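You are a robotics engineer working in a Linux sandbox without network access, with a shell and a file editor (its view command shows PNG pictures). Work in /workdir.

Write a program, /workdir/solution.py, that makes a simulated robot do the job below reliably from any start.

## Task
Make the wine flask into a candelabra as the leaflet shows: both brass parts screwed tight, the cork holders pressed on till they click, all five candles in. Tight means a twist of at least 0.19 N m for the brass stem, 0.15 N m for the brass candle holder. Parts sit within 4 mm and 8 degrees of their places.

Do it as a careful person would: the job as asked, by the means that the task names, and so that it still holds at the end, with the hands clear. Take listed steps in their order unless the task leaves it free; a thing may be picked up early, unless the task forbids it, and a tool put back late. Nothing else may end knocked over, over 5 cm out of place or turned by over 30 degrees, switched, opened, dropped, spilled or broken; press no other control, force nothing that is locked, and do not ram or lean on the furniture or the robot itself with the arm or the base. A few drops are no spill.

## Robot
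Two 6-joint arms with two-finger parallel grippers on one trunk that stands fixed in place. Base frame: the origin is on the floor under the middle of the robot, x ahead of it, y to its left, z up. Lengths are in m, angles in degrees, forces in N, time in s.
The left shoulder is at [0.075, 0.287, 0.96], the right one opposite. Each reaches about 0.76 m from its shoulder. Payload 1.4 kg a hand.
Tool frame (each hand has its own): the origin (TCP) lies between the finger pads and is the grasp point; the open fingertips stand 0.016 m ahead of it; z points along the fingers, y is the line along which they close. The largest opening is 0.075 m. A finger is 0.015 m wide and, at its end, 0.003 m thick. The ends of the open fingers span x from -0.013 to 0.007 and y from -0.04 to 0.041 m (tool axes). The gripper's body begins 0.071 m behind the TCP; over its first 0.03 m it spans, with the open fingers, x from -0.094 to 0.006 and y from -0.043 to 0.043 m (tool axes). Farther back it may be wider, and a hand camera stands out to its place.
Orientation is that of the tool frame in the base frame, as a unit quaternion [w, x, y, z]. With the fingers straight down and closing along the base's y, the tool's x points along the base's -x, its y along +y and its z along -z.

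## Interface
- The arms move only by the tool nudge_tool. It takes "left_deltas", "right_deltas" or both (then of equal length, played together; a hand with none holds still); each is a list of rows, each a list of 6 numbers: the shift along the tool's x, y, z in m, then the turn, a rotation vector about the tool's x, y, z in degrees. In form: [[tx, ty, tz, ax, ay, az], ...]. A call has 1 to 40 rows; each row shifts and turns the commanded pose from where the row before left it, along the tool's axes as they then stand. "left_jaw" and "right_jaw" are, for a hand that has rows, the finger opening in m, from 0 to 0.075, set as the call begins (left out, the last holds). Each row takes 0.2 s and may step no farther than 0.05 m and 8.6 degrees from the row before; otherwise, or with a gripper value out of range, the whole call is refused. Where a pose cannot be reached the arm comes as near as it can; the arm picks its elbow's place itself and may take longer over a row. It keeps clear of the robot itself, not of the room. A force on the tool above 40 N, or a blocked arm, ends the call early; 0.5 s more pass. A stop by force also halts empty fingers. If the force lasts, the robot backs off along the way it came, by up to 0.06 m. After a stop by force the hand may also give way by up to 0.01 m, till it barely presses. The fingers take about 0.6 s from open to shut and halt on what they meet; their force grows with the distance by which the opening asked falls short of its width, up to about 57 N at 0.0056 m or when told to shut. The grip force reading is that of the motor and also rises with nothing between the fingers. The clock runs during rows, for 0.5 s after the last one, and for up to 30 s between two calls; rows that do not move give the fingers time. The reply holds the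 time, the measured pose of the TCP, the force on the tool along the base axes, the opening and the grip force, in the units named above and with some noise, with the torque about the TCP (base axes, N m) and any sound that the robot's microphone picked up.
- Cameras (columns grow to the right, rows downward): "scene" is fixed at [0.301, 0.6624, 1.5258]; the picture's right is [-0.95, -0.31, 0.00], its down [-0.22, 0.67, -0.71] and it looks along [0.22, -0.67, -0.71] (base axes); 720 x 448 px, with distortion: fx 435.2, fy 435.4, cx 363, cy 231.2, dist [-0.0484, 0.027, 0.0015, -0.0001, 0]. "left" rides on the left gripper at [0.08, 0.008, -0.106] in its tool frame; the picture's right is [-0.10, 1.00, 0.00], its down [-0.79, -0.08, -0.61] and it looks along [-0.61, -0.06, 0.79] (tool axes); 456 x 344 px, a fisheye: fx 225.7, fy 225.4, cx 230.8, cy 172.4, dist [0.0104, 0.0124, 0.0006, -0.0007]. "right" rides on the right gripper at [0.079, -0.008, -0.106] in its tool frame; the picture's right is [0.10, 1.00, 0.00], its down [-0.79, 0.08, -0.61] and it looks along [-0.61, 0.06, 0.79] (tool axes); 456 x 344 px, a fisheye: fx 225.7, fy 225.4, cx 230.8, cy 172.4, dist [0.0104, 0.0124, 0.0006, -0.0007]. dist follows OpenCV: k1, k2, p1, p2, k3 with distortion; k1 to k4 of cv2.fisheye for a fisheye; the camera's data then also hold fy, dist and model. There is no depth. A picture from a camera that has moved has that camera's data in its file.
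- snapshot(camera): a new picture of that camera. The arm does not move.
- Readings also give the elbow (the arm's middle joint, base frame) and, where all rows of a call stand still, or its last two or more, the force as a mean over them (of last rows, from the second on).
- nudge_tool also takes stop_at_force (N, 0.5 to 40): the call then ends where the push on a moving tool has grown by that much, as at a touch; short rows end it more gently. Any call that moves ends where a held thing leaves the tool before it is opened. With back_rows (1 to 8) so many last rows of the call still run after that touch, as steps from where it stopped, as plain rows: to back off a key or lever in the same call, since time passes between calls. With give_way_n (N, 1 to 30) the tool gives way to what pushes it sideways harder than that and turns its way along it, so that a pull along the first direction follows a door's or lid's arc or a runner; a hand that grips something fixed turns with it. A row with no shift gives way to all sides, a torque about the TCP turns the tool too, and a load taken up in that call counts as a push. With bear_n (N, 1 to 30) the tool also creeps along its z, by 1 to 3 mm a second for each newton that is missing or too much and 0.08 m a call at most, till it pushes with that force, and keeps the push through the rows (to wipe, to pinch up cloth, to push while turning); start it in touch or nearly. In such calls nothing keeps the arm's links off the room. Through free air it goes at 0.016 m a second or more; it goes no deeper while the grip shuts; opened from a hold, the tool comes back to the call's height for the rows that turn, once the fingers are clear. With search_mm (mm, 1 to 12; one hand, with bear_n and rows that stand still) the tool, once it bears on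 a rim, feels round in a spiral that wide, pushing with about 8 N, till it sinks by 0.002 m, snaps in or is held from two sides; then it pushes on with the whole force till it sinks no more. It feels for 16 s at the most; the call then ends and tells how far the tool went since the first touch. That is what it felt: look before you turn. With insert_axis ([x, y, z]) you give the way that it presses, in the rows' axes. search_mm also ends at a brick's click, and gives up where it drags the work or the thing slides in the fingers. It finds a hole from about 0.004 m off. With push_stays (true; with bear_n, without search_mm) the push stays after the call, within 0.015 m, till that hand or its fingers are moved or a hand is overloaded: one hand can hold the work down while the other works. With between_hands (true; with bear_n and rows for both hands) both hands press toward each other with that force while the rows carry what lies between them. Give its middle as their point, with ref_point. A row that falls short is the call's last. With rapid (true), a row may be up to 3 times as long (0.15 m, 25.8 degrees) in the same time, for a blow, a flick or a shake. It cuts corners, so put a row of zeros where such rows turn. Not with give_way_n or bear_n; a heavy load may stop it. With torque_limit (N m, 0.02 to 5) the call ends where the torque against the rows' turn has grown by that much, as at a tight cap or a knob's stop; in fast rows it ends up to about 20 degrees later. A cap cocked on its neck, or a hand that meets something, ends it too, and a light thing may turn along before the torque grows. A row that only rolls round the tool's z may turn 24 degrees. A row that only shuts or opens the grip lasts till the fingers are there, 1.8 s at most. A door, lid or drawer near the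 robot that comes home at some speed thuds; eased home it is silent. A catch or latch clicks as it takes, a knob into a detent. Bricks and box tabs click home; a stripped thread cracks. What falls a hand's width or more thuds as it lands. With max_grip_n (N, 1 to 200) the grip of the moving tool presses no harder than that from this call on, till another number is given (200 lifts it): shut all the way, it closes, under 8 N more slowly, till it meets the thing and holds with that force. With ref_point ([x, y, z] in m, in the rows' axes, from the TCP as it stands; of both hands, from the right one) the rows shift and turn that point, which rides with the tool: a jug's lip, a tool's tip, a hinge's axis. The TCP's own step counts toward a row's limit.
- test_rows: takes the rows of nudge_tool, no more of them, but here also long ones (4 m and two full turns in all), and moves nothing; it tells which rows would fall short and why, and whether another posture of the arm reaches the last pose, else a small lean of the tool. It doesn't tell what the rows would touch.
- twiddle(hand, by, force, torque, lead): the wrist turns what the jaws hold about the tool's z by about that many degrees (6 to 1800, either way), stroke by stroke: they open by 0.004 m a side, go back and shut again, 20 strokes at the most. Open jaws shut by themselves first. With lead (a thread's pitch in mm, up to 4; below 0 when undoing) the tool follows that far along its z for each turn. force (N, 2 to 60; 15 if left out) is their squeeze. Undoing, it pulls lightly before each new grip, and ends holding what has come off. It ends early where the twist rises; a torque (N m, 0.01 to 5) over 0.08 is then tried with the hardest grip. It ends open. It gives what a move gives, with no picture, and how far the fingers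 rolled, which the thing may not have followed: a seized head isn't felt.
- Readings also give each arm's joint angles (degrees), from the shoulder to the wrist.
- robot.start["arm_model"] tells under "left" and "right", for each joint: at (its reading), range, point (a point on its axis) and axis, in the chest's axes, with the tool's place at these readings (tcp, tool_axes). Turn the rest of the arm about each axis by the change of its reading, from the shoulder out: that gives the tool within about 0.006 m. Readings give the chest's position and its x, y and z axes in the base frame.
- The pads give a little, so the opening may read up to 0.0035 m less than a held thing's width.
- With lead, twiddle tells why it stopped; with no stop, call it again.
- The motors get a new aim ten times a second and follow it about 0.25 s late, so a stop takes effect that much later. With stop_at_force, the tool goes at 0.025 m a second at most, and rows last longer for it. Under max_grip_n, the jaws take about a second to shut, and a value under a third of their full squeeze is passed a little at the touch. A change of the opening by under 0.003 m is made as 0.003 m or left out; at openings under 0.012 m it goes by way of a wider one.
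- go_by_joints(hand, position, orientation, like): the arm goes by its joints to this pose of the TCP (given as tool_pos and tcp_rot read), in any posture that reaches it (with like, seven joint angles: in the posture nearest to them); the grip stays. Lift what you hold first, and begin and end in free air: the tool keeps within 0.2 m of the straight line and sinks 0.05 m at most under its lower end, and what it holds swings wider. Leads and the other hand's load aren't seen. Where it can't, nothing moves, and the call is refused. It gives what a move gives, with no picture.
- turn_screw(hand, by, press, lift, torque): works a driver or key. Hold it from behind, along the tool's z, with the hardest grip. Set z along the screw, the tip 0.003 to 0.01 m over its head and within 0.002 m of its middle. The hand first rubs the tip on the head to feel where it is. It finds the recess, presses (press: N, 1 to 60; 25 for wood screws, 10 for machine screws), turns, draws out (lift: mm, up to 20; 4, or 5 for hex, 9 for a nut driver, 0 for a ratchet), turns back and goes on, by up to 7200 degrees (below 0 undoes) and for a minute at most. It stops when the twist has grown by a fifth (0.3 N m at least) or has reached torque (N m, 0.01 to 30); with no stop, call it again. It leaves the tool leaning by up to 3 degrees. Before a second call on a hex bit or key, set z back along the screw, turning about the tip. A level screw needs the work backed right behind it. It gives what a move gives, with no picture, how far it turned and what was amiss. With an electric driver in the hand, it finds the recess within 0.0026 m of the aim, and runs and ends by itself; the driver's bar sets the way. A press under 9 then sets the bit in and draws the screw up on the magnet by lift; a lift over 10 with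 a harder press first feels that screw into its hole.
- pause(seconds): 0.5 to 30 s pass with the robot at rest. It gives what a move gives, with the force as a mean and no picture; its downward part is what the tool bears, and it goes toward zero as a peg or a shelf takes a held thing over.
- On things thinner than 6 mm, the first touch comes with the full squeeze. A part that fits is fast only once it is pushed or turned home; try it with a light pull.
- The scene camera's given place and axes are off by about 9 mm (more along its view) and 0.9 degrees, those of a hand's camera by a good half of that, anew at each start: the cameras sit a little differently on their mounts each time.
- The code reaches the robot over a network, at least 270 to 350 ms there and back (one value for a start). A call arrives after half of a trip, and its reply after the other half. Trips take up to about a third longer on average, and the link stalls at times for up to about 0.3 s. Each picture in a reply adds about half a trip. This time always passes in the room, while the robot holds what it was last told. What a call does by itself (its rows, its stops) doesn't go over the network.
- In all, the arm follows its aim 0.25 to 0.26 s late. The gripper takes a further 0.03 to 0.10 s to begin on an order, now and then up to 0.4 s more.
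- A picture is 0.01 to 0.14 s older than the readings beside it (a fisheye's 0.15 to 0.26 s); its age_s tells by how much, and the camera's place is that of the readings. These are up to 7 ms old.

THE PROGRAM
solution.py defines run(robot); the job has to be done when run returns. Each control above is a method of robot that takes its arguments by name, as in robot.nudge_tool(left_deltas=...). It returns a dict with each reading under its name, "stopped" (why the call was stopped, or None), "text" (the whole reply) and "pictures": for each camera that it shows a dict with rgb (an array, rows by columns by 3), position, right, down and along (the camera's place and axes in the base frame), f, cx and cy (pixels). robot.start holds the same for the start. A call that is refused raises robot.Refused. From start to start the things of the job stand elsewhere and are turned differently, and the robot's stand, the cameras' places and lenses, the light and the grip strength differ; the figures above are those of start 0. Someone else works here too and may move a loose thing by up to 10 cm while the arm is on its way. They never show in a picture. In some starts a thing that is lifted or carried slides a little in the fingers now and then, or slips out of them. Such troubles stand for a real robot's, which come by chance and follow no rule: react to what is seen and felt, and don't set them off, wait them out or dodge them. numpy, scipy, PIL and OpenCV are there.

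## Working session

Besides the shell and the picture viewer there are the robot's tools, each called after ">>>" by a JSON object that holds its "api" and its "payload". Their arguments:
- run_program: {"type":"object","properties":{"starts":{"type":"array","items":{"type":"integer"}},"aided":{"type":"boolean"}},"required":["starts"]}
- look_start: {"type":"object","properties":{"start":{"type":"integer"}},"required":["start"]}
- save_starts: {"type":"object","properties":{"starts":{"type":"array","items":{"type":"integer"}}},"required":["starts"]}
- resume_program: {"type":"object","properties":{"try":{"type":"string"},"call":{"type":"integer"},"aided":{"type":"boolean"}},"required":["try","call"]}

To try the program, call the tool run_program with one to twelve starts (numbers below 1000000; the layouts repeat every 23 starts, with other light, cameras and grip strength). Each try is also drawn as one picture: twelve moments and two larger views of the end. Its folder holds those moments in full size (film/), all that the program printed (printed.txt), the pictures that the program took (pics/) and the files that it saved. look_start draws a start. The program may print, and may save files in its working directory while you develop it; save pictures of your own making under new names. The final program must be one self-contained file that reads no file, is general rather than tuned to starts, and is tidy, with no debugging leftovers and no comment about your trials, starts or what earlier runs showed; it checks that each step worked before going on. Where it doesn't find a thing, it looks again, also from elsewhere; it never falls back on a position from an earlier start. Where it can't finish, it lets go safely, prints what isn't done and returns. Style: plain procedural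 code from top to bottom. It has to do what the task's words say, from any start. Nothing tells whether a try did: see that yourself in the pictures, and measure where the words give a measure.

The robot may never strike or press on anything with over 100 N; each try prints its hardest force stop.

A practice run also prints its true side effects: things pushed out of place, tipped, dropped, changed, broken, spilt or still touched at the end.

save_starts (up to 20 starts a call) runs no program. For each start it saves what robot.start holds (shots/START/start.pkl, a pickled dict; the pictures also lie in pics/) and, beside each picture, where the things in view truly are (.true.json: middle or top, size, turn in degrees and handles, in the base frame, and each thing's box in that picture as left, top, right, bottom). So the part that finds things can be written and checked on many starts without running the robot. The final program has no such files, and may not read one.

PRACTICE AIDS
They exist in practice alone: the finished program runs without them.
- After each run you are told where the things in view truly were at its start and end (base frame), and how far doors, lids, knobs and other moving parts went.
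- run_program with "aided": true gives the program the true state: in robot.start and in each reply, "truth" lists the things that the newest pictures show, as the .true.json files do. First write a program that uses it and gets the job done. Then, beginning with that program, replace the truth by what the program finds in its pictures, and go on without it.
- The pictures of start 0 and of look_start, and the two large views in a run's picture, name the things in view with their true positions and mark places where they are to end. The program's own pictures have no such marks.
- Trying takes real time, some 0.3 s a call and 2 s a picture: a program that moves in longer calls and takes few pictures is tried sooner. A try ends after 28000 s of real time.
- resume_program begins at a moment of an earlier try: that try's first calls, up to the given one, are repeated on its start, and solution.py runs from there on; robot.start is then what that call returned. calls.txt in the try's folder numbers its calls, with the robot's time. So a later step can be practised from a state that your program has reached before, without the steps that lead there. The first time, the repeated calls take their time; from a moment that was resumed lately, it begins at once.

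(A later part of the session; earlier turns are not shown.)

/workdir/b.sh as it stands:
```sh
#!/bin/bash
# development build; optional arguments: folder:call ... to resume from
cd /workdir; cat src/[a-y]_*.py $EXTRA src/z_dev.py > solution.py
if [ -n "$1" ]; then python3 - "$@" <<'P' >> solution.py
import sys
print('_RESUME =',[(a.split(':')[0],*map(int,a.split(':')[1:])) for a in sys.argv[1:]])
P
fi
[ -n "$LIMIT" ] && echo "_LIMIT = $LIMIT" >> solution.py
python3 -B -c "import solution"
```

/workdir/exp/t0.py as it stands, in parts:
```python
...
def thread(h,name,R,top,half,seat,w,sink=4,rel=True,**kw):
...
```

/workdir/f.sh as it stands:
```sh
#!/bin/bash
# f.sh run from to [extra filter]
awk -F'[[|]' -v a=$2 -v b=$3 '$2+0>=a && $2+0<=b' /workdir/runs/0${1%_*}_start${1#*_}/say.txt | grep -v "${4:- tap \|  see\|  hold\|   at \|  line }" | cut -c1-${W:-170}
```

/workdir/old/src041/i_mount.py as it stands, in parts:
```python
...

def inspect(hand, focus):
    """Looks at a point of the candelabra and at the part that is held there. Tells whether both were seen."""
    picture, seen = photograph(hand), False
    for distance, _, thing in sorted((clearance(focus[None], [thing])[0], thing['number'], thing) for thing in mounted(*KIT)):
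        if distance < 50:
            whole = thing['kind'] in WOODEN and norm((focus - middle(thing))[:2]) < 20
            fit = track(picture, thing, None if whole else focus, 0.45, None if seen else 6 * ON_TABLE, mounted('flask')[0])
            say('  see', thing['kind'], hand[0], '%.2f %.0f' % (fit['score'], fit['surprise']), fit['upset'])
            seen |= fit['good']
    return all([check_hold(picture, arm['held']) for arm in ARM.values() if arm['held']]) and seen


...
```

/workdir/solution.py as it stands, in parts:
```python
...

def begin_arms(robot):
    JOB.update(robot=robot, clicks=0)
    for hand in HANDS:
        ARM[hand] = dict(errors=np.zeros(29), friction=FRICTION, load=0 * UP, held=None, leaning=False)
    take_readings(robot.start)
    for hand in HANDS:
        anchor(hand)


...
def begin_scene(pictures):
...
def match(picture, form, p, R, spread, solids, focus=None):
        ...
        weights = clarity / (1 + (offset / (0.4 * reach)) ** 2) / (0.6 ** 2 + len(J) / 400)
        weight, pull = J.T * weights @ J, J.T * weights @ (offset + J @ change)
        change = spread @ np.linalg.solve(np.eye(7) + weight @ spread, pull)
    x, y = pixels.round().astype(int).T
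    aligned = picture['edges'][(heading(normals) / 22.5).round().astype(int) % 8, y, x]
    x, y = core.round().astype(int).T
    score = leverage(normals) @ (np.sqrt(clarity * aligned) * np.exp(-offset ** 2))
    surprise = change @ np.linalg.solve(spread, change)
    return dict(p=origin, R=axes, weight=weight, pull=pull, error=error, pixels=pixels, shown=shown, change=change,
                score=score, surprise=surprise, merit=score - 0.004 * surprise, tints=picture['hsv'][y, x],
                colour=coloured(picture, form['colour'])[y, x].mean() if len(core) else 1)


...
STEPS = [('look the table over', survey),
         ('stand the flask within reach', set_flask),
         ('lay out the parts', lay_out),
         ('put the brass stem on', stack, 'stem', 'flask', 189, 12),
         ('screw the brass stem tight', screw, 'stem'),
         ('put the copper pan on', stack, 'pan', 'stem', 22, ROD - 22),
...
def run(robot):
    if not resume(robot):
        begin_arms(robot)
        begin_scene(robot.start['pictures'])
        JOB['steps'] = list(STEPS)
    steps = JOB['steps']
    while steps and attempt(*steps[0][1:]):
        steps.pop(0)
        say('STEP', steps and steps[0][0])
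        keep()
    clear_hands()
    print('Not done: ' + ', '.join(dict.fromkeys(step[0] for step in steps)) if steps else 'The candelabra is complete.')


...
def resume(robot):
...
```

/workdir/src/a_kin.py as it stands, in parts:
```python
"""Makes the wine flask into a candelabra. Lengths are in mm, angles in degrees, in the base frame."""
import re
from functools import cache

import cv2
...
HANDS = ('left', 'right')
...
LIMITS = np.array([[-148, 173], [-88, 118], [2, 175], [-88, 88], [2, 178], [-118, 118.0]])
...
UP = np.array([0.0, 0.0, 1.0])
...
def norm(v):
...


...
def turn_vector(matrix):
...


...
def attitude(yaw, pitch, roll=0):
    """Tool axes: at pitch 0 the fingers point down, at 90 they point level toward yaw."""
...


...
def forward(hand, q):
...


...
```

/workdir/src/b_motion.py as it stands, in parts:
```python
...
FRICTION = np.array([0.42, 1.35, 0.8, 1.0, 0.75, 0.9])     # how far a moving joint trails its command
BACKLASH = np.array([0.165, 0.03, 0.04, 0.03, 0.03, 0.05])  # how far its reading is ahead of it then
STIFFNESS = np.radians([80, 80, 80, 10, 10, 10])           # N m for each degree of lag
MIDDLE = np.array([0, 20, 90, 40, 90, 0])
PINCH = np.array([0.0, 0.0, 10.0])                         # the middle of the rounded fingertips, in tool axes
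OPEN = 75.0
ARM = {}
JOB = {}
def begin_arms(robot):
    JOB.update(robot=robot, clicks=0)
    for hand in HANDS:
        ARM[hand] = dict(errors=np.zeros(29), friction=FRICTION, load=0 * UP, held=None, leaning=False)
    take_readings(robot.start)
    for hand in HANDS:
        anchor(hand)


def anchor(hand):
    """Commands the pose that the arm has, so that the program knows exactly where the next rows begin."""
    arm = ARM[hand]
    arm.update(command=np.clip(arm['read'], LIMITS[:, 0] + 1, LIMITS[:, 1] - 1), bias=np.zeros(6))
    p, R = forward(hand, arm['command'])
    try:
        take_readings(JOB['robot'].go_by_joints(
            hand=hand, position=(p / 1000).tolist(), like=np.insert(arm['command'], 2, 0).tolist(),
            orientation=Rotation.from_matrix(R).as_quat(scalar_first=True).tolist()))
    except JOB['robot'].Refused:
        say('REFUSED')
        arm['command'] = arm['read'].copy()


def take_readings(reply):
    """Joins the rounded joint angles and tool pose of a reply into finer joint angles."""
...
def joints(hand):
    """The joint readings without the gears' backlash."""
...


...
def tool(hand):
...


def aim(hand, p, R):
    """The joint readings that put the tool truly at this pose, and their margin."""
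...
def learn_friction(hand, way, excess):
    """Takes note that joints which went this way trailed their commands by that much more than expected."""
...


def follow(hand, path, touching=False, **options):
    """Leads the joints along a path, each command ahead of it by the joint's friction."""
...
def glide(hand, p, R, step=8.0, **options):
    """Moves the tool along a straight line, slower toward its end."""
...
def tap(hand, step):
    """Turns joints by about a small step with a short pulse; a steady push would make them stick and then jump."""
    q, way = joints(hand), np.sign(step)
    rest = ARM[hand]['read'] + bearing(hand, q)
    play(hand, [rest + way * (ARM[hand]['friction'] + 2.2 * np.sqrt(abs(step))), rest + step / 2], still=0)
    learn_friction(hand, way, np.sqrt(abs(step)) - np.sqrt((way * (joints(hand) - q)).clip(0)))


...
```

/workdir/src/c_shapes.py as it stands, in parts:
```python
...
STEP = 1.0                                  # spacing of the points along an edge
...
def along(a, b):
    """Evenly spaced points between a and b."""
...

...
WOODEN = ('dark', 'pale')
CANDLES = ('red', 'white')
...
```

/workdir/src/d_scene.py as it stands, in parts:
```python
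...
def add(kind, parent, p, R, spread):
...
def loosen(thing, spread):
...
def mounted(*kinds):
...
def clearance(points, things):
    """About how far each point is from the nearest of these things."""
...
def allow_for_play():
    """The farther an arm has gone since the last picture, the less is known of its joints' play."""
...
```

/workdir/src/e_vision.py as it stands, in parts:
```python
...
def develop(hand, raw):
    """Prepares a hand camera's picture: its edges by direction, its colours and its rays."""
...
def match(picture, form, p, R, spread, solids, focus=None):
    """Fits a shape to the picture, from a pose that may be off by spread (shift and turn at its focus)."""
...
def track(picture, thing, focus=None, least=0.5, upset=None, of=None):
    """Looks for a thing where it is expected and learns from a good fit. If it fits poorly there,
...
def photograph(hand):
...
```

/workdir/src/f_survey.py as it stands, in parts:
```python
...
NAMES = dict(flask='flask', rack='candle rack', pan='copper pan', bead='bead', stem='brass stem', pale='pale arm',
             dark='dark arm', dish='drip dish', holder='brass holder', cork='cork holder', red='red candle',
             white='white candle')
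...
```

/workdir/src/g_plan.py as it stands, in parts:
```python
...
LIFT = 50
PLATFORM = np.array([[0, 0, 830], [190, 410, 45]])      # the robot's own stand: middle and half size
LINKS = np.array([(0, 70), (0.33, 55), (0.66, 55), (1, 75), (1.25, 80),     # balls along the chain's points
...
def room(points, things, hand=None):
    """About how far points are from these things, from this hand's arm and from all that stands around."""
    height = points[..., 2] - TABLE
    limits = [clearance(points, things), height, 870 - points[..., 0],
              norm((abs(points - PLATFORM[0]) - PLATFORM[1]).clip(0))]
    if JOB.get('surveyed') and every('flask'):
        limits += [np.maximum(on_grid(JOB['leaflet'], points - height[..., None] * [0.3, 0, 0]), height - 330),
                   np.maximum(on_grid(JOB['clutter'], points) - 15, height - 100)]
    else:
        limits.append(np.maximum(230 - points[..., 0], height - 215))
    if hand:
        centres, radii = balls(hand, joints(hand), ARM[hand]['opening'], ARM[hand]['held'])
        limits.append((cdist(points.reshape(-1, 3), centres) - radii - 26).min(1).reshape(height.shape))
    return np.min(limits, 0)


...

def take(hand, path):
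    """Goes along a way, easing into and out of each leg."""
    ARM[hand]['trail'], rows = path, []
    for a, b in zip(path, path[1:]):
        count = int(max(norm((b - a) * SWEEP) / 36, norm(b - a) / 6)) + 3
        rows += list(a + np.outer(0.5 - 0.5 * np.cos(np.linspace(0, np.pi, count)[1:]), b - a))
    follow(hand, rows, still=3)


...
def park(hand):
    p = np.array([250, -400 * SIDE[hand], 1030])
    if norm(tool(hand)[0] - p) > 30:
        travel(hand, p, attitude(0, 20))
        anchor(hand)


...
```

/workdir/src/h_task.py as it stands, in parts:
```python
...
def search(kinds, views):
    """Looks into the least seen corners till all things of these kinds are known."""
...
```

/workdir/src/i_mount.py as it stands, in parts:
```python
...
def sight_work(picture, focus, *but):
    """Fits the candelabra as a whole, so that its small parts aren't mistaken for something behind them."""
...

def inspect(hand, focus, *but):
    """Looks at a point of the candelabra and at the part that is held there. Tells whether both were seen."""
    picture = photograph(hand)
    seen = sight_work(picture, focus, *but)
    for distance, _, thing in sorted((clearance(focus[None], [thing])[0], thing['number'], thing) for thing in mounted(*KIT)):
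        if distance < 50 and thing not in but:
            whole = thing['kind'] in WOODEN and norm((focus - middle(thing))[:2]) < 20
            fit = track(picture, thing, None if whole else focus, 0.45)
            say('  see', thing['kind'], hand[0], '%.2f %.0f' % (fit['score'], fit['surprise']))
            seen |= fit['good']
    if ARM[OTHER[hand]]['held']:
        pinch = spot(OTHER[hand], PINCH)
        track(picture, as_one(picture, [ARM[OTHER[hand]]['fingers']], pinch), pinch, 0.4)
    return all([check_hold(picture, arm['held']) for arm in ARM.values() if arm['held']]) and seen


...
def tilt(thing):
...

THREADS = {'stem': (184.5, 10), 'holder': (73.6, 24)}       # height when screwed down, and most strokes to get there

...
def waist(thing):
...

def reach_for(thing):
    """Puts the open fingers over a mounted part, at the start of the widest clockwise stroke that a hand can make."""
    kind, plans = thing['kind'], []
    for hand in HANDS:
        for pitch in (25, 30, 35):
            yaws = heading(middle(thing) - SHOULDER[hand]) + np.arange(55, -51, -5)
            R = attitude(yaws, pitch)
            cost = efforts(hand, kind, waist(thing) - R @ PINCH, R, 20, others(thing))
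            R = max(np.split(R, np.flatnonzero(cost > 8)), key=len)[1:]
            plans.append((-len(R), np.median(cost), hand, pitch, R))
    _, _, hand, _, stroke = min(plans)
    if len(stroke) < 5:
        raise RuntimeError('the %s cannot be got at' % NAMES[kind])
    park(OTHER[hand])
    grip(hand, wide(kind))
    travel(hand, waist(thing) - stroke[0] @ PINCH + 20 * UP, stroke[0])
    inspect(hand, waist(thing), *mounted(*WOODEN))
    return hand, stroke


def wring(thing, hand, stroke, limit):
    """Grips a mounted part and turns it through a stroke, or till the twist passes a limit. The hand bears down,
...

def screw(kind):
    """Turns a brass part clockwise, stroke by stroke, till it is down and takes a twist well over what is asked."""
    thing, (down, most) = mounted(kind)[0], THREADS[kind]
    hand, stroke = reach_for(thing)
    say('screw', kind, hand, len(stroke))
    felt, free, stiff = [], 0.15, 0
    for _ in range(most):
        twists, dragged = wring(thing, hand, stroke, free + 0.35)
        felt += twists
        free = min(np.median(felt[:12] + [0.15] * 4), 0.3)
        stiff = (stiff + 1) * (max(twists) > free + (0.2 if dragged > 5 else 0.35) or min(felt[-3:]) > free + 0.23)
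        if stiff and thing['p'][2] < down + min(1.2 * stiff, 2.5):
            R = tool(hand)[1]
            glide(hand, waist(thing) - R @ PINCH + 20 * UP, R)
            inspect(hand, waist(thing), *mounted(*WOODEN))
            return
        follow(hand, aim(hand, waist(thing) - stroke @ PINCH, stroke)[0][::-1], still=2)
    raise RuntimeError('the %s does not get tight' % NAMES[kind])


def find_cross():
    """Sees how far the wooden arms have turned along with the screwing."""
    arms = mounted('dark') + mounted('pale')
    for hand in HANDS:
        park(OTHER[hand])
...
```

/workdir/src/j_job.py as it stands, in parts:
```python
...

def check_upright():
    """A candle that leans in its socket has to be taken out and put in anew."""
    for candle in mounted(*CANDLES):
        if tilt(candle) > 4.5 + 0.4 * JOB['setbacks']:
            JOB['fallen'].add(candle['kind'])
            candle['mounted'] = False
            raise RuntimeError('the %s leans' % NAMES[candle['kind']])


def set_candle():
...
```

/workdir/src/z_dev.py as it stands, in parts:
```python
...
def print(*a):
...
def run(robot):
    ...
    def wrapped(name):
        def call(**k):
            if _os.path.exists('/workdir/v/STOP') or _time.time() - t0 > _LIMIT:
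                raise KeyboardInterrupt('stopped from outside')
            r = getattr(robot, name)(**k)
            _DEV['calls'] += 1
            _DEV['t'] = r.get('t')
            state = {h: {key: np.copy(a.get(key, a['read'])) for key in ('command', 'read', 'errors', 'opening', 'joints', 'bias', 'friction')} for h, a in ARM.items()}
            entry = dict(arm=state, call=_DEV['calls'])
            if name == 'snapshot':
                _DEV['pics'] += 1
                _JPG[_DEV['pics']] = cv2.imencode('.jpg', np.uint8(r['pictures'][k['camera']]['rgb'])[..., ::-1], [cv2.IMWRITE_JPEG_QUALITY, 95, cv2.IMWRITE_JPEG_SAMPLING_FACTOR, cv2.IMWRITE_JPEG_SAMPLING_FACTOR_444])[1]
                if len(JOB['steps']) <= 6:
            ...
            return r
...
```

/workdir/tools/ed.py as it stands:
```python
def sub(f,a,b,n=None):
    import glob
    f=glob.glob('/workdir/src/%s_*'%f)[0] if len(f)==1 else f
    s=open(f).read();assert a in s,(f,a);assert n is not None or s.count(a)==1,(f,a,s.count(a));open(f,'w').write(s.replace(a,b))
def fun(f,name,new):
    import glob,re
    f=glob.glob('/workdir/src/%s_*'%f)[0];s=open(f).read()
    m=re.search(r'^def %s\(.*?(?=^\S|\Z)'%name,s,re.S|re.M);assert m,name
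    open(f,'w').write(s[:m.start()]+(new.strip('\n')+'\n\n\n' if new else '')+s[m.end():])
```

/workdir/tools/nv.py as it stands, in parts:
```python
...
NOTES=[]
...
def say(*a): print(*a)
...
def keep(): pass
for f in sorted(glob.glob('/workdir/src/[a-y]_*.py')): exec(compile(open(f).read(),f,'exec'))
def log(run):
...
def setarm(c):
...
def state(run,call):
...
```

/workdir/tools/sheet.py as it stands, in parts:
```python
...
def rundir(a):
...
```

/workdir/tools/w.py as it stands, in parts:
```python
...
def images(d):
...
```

```bash
cd /workdir && cat > /tmp/t5.py <<'E'
from nv import *
A=[]
for s in '111 112 113 114 117 118 129 130 131 27'.split():
  L=log('44_'+s);o=[]
  for h in HANDS:
    B=[];anch=0
    for (t,c,r),(_,n,_) in zip(L[3:],L[4:]):
        b=c['arm'][h]['bias']
        if not b.any(): anch=0
        elif (n['arm'][h]['command']!=c['arm'][h]['command']).any(): anch+=1;B.append(np.r_[b,anch])
    B=np.array(B);o+=[np.median(B[B[:,6]>5,:6],0).round(2)];B[:,:6]-=o[-1];A.append(B)
  print(s,*o)
A=np.concatenate(A)
for lo,hi in (3,10),(10,20),(20,40),(40,80),(80,150),(150,999):
    m=(A[:,6]>=lo)&(A[:,6]<hi);print(lo,m.sum(),A[m,:6].std(0))
E
./py /tmp/t5.py; for s in 111 112 113 114 117 118 129 130 131 27; do echo -n "$s: taps $(grep -c ' tap ' runs/044_start$s/say.txt) lines $(grep -c ' line ' runs/044_start$s/say.txt) redips $(grep -c 'DIP [a-z]* [1-9]' runs/044_start$s/say.txt); "; done
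```

```text
111 [ 0.04  0.11 -0.33  0.06  0.05  0.01] [-0.14 -0.3   0.05 -0.14 -0.13 -0.14]
112 [ 0.04 -0.15 -0.02 -0.18 -0.03 -0.01] [-0.06 -0.08 -0.1  -0.17 -0.16 -0.06]
113 [ 0.07 -0.21 -0.18 -0.02 -0.04  0.06] [ 0.03 -0.3  -0.11  0.06 -0.09  0.02]
114 [ 0.   -0.19 -0.08 -0.05  0.07  0.03] [-0.11 -0.05 -0.07 -0.06 -0.19  0.04]
117 [-0.04 -0.34 -0.15 -0.12 -0.05 -0.08] [ 0.01 -0.26 -0.01 -0.04 -0.01 -0.02]
118 [ 0.02 -0.24 -0.08 -0.07 -0.04  0.12] [-0.02 -0.38 -0.23  0.12 -0.07 -0.11]
129 [-0.02 -0.25 -0.16 -0.04 -0.13  0.05] [ 0.01 -0.29  0.02 -0.04 -0.03  0.01]
130 [ 0.04 -0.16 -0.07  0.03 -0.08 -0.08] [ 0.06 -0.16 -0.21  0.1  -0.01  0.01]
131 [-0.05 -0.2   0.08 -0.16  0.04  0.06] [-0.05 -0.22 -0.28  0.19 -0.11  0.01]
27 [ 0.02 -0.15 -0.09 -0.29 -0.08 -0.04] [ 0.13 -0.18  0.12 -0.2   0.01  0.09]
3 984 [0.09 0.23 0.2  0.21 0.13 0.1 ]
10 1027 [0.09 0.19 0.22 0.43 0.17 0.1 ]
20 1417 [0.1  0.19 0.26 0.34 0.16 0.11]
40 1685 [0.12 0.21 0.33 0.33 0.15 0.16]
80 1383 [0.15 0.24 0.48 0.5  0.21 0.23]
150 1359 [0.14 0.2  0.32 0.65 0.29 0.12]
111: taps 278 lines 83 redips 0; 112: taps 200 lines 73 redips 0; 113: taps 282 lines 76 redips 0; 114: taps 225 lines 72 redips 1; 117: taps 308 lines 85 redips 1; 118: taps 205 lines 73 redips 0; 129: taps 355 lines 109 redips 1; 130: taps 276 lines 80 redips 0; 131: taps 225 lines 75 redips 0; 27: taps 313 lines 86 redips 0; 
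```

```bash
cd /workdir && cat > /tmp/e.py <<'E'
from ed import *
sub('b',"STIFFNESS =","BIAS = np.array([0, -0.2, -0.1, -0.05, 0, 0])              # and how far it trails on average\nSTIFFNESS =")
sub('b',"""    for hand in HANDS:
        anchor(hand)
""","""    for hand in HANDS:
        ARM[hand]['command'] = ARM[hand]['read']
        anchor(hand)
""")
sub('b',"friction=FRICTION, load","friction=FRICTION, bias=BIAS, load")
fun('b','anchor','''
def anchor(hand):
    """Commands the pose that the arm has. Rows are steps, and without this their errors would add up."""
    arm = ARM[hand]
    q = np.clip(arm['read'], LIMITS[:, 0] + 1, LIMITS[:, 1] - 1)
    p, R = forward(hand, q)
    with suppress(JOB['robot'].Refused):
        take_readings(JOB['robot'].go_by_joints(
            hand=hand, position=(p / 1000).tolist(), like=np.insert(q, 2, 0).tolist(),
            orientation=Rotation.from_matrix(R).as_quat(scalar_first=True).tolist()))
        arm.update(command=q, bias=BIAS)
''')
sub('a',"import re\n","import re\nfrom contextlib import suppress\n")
fun('b','play','''
def play(hand, commands, still=1, **options):
    """Sends joint commands as rows of nudge_tool, and counts the clicks that are heard."""
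    arm = ARM[hand]
    path = [arm['command']]
    for q in commands:
        q = np.clip(q, LIMITS[:, 0] + 0.2, LIMITS[:, 1] - 0.2)
        p, R = forward(hand, np.linspace(path[-1], q, 9))
        count = 8 * max(norm(np.diff(p, axis=0)).max() / 45, norm(turn_vector(R[:-1].mT @ R[1:])).max() / 8)
        path += list(np.linspace(path[-1], q, int(count) + 2)[1:])
    path, rest = np.split(np.array(path + [path[-1]] * still), [41])
    p, R = forward(hand, path)
    rows = np.c_[np.vecmat(np.diff(p, axis=0), R[:-1]) / 1000, turn_vector(R[:-1].mT @ R[1:])]
    reply = JOB['robot'].nudge_tool(**{hand + '_deltas': rows.round(9).tolist()}, **options)
    take_readings(reply)
    leaning = bool(re.search(hand + r' [\\w ]*leant', reply['text']))
    bumped = leaning and not arm['leaning']
    arm.update(moved=True, leaning=leaning, command=path[-1])
    JOB['clicks'] += bool(re.search('heard.*(snap|click)', reply['text']))
    short = max(map(float, re.findall(r'short by ([\\d.]+) m', reply['text'])), default=0)
    for halted in HANDS if reply['stopped'] else [hand] * ('short' in reply['text']):
        ARM[halted]['command'] = ARM[halted]['read']
        anchor(halted)
    if reply['stopped'] or short > 0.012 or bumped:
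        raise RuntimeError('the %s arm was stopped: %s' % (hand, reply['stopped'] or 'something is in its way'))
    if len(rest):
        play(hand, rest, still=0)
''')
fun('b','grip','''
def grip(hand, opening, force=200):
    play(hand, [], still=2, max_grip_n=force, **{hand + '_jaw': float(min(opening, OPEN)) / 1000})
''')
sub('b',"""    learn_friction(hand, way, np.sqrt(abs(step))""","""    ARM[hand]['bias'] = ARM[hand]['bias'] - (joints(hand) - q) * [1, 1, 1, 0, 0, 0]
    learn_friction(hand, way, np.sqrt(abs(step))""")
sub('b','Turns joints by about a small step with a short pulse; a steady push would make them stick and then jump.','Turns wrist joints by about a small step with a short pulse; a steady push would make them stick and jump.')
sub('g',"""    take(hand, path)


def park""","""    take(hand, path)
    anchor(hand)


def park""")
sub('g',"attitude(0, 20))\n        anchor(hand)\n","attitude(0, 20))\n")
sub('g',"PLATFORM = np.array([[0, 0, 830], [190, 410, 45]])      # the robot's own stand: middle and half size","BODY = ([0, 0, 830], [190, 410, 45]), ([-100, 0, 1200], [90, 130, 400])     # middle and half size of stand and trunk")
sub('g',"""    limits = [clearance(points, things), height, 870 - points[..., 0],
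              norm((abs(points - PLATFORM[0]) - PLATFORM[1]).clip(0))]
""","""    limits = [clearance(points, things), height, 870 - points[..., 0]]
    limits += [norm((abs(points - centre) - half).clip(0)) for centre, half in BODY]
""")
sub('i',"def inspect(hand, focus, *but):","def inspect(hand, focus):")
sub('i',"seen = sight_work(picture, focus, *but)","seen = sight_work(picture, focus)")
sub('i',"distance < 50 and thing not in but:","distance < 50:")
sub('i',"THREADS = {'stem': (184.5, 10), 'holder': (73.6, 24)}       # height when screwed down, and most strokes to get there","THREADS = {'stem': (184.5, 3), 'holder': (73.5, 1)}         # height when screwed down, and pitch")
sub('i',"def reach_for(thing):",'''def sight_screwed(thing, hand):
    """Sees how deep a brass part is on its thread. The wooden arms are no help, as they may have turned along."""
    picture = photograph(hand)
    seen = sight_work(picture, waist(thing), thing, *mounted(*WOODEN))
    return track(picture, thing, waist(thing), 0.45)['good'] or seen


def reach_for(thing):''')
sub('i',"inspect(hand, waist(thing), *mounted(*WOODEN))","sight_screwed(thing, hand)",0)
fun('i','screw','''
def screw(kind):
    """Turns a brass part clockwise, stroke by stroke, till it is down and takes a twist well over what is asked."""
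    thing, (down, pitch) = mounted(kind)[0], THREADS[kind]
    hand, stroke = reach_for(thing)
    say('screw', kind, hand, len(stroke))
    advance = pitch * norm(turn_vector(stroke[-1] @ stroke[0].T)) / 360
    felt, free, stiff = [], 0.15, 0
    for _ in range(int(6 / advance) + 4):
        twists, dragged = wring(thing, hand, stroke, free + 0.35)
        felt += twists
        free = min(np.median(felt[:12] + [0.15] * 4), 0.3)
        stiff = (stiff + 1) * (max(twists) > free + (0.2 if dragged > 5 else 0.35) or min(felt[-3:]) > free + 0.23)
        if stiff and thing['p'][2] < down + 1.1 * stiff:
            R = tool(hand)[1]
            glide(hand, waist(thing) - R @ PINCH + 20 * UP, R)
            sight_screwed(thing, hand)
            return
        if stiff > 2:
            raise RuntimeError('the %s jams on its thread' % NAMES[kind])
        thing['p'][2] -= 0 if stiff else np.clip(thing['p'][2] - down, 0, 0.7 * advance)
        follow(hand, aim(hand, waist(thing) - stroke @ PINCH, stroke)[0][::-1], still=2)
    raise RuntimeError('the %s does not get tight' % NAMES[kind])
''')
fun('j','check_upright','''
def check_upright():
    """A candle that leans in its socket has to be taken out and put in anew."""
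    for candle in mounted(*CANDLES):
        if tilt(candle) > max(4.5, tilt(candle['parent']) + 1.5) + 0.5 * candle.setdefault('resets', 0):
            JOB['fallen'].add(candle['kind'])
            candle.update(mounted=False, resets=candle['resets'] + 1)
            raise RuntimeError('the %s leans' % NAMES[candle['kind']])
''')
sub('z',"            r = getattr(robot, name)(**k)\n","""            try:
                r = getattr(robot, name)(**k)
            except robot.Refused as e:
                say('REFUSED', name, str(e)[:150])
                raise
""")
E
./py /tmp/e.py && ./b.sh && grep -n "jaw=\|still=.*grip\|grip(.*still" src/*.py; cat > tools/rsc.py <<'E'
# rsc.py runs: replay the pictures taken while screwing; heights found, without prediction
from nv import *
import nv
from w import images
nv.say=lambda *a:None
for run in sys.argv[1:]:
    L=log(run);get,cams=images(rundir(run));S=[re.match(r'\[(\d+)\|(\d+)\] +(.*)',l).groups() for l in open(rundir(run)+'/say.txt') if re.match(r'\[.*\] STEP',l)]
    for (c0,p0,w),(c1,p1,_) in zip(S,S[1:]):
        if 'screw' not in w: continue
        kind='stem' if 'stem' in w else 'holder';state(run,int(c0));thing=mounted(kind)[0];out=[]
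        for c,r in [(c,r) for t,c,r in L if t=='snapshot' and int(p0)<c['pic']<=int(p1)][:7 if kind=='stem' else 16]:
            setarm(c);cam=list(r['pictures'])[0]
            def photo(h): allow_for_play();return develop(cam,dict(r['pictures'][cam],rgb=get(c['pic'])))
            nv.photograph=photo;NOTES.clear()
            if out: loosen(thing,[.05,.05,.4,.1,.1,0])
            if len(out)>1 and len(sys.argv)>99: thing['p'][2]-=np.clip(thing['p'][2]-THREADS[kind][0],0,.7*THREADS[kind][1]/3.6)
            sight_screwed(thing,cam);out.append('%.1f%s'%(thing['p'][2]%10,''.join('' if f['good'] else 'wx'[t is thing] for _,t,f in NOTES)))
        print(run,kind,*out)
E
./py tools/rsc.py 44_{110,111,114,127,27,130,129}
```

```text
src/b_motion.py:118:    play(hand, [], still=2, max_grip_n=force, **{hand + '_jaw': float(min(opening, OPEN)) / 1000})
44_110 stem 9.1 9.0 8.9 8.6 7.8 7.1 6.4
44_110 holder 7.2 7.4 7.2 7.3 7.2 6.9 6.6 6.2 5.8 5.4 5.2 5.0 4.7 4.3 4.1 3.8
44_111 stem 8.8 8.8 8.2 7.5 6.8 6.0 5.2
44_111 holder 7.2 7.2 7.0 6.8 6.4 6.0 5.6 5.4 5.2 4.9 4.6 4.4 4.1 3.8 3.4 3.2
44_114 stem 9.1 9.1 8.9 8.4 7.8 7.0 6.3
44_114 holder 7.2 7.3 7.4 7.3 7.1 6.8 6.5 6.3 6.0 5.8 5.6 5.3 5.0 4.8 4.5 4.2
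44_127 stem 9.3 9.2 8.9 8.4 7.6 6.6 5.8
44_127 holder 7.1 7.1 7.0 6.9 6.8 6.6 6.3 5.7 5.5 5.1 4.7 4.6 4.4 4.1 4.0 3.6
44_27 stem 9.2 9.2 8.5 7.8 7.2 6.4 5.3
44_27 holder 7.0 7.1 7.0 6.8 6.4 6.2 5.8 5.6 5.3 5.0 4.8 4.6 4.3 4.0 3.8 3.4
44_130 stem 9.2 9.1 8.5 7.7 6.8 6.0 5.1
44_130 holder 7.2 7.1 7.2 6.7 6.3 6.1 5.9 5.4 5.2 5.0 4.7 4.7 4.3 4.1 3.9 3.7
44_129 stem 8.9 8.8 8.3 7.8 7.0 6.3 5.5
44_129 holder 6.9 6.9 6.9 6.9 6.9 6.7 6.3 5.9 5.7 5.5 5.3 4.9 4.8 4.5 4.0 3.9
```

```bash
cd /workdir && cat > /tmp/e.py <<'E'
from ed import *
sub('i',"""        stiff = (stiff + 1) * (max(twists) > free + (0.2 if dragged > 5 else 0.35) or min(felt[-3:]) > free + 0.23)
        if stiff and thing['p'][2] < down + 1.1 * stiff:""","""        firm = max(twists) > free + 0.35
        stiff = (stiff + 1) * (firm or (max(twists) if dragged > 5 else min(felt[-3:])) > free + 0.22)
        if (firm or stiff > 1) and thing['p'][2] < down + 1.1 * stiff:""")
E
./py /tmp/e.py && cat > fin.py <<'E'
# builds the harness-free program
import glob,re,ast
s=''.join(open(f).read() for f in sorted(glob.glob('/workdir/src/[a-y]_*.py')))
s=re.sub(r'^ *(say|note|keep)\(.*\n','',s,flags=re.M)
def sub(a,b):
    global s;assert s.count(a)==1,a;s=s.replace(a,b)
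sub(""" change=change,\n""","\n")
sub("""    if not resume(robot):
        begin_arms(robot)
        begin_scene(robot.start['pictures'])
        JOB['steps'] = list(STEPS)
    steps = JOB['steps']
""","""    begin_arms(robot)
    begin_scene(robot.start['pictures'])
    steps = list(STEPS)
""")
s=re.sub(r'\n+(?=# -----)','\n\n\n',s).rstrip()+'\n'
ast.parse(s);open('/workdir/solution.py','w').write(s)
print(s.count('\n'),'lines; long:',[i+1 for i,l in enumerate(s.split('\n')) if len(l)>120])
E
python3 fin.py; python3 -m pyflakes solution.py 2>&1 | head; for s in 130; do W=200 ./f.sh 44_$s 190 275 " tap \|  see\|  hold\|  line\|  at "; done
```

```text
2093 lines; long: [416, 422, 721, 773, 902, 1324, 1327, 1341, 1627, 1783, 1946, 2093]
python3.13: No module named pyflakes
[196|62]   got 34.80 [ 0.3 -0.2  0.4]
[199|63] TEXT ['stopped in row 10 (right hand): the held thing left the tool; the commanded pose is now the measured one']
[201|63] TROUBLE the right arm was stopped: stopped in row 10 (right hand): the held thing left the tool; the commanded pose is now the measured one 
[205|64] put stem [ 356. -253.  758.]
[214|67] CLEARING the brass stem is not where it was put 
[216|67]   watch left 4.66 222.00 True
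[220|68]   watch right 3.89 204.00 True
[224|69] bring stem 6.13
[224|69] fetch stem right [ 338. -259.  753.] pitch 24.00
[232|72]   got 34.40 [-0.6 -0.5 -0. ]
[235|73] TEXT ['stopped in row 10 (right hand): the held thing left the tool; the commanded pose is now the measured one']
[237|73] TROUBLE the right arm was stopped: stopped in row 10 (right hand): the held thing left the tool; the commanded pose is now the measured one 
[243|73]   watch right 4.47 200.00 True
[247|74]   watch right 3.93 179.00 True
[251|75] search ['stem'] [ 410. -175.  740.]
[251|75]   watch right 3.06 172.00 True
[255|76] search ['stem'] [ 345. -260.  740.]
[255|76]   watch right 3.07 170.00 True
[259|77] bring stem 7.67
[259|77] fetch stem right [ 373. -228.  753.] pitch 24.00
```

```bash
cd /workdir && LIMIT=8000 ./b.sh && cp -r src old/src046; cat > st.sh <<'E'
#!/bin/bash
# st.sh run: end state and troubles
cd /workdir; S=$(ls -d runs/0$1_start* | sed 's/.*start//' | sort -n)
./py tools/end.py $(for s in $S; do echo $1_$s; done) | sed 's/dish.*cork//'
for s in $S; do f=runs/0$1_start$s/say.txt; echo "== $s $(tail -1 $f | cut -d' ' -f1-3) taps $(grep -c ' tap ' $f) lines $(grep -c ' line ' $f) redips $(grep -c 'DIP [a-z]* [1-9]' $f) strokes $(grep -c stroke $f) refused $(grep -c REFUSED $f)"; grep "TROUBLE\|CLEARING\|FOUND AG\|surplus\|no click" $f | sed 's/was stopped: stopped in row.*held thing/slip/' | cut -c1-80; done
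E
chmod +x st.sh
```

```text
(no output)
```

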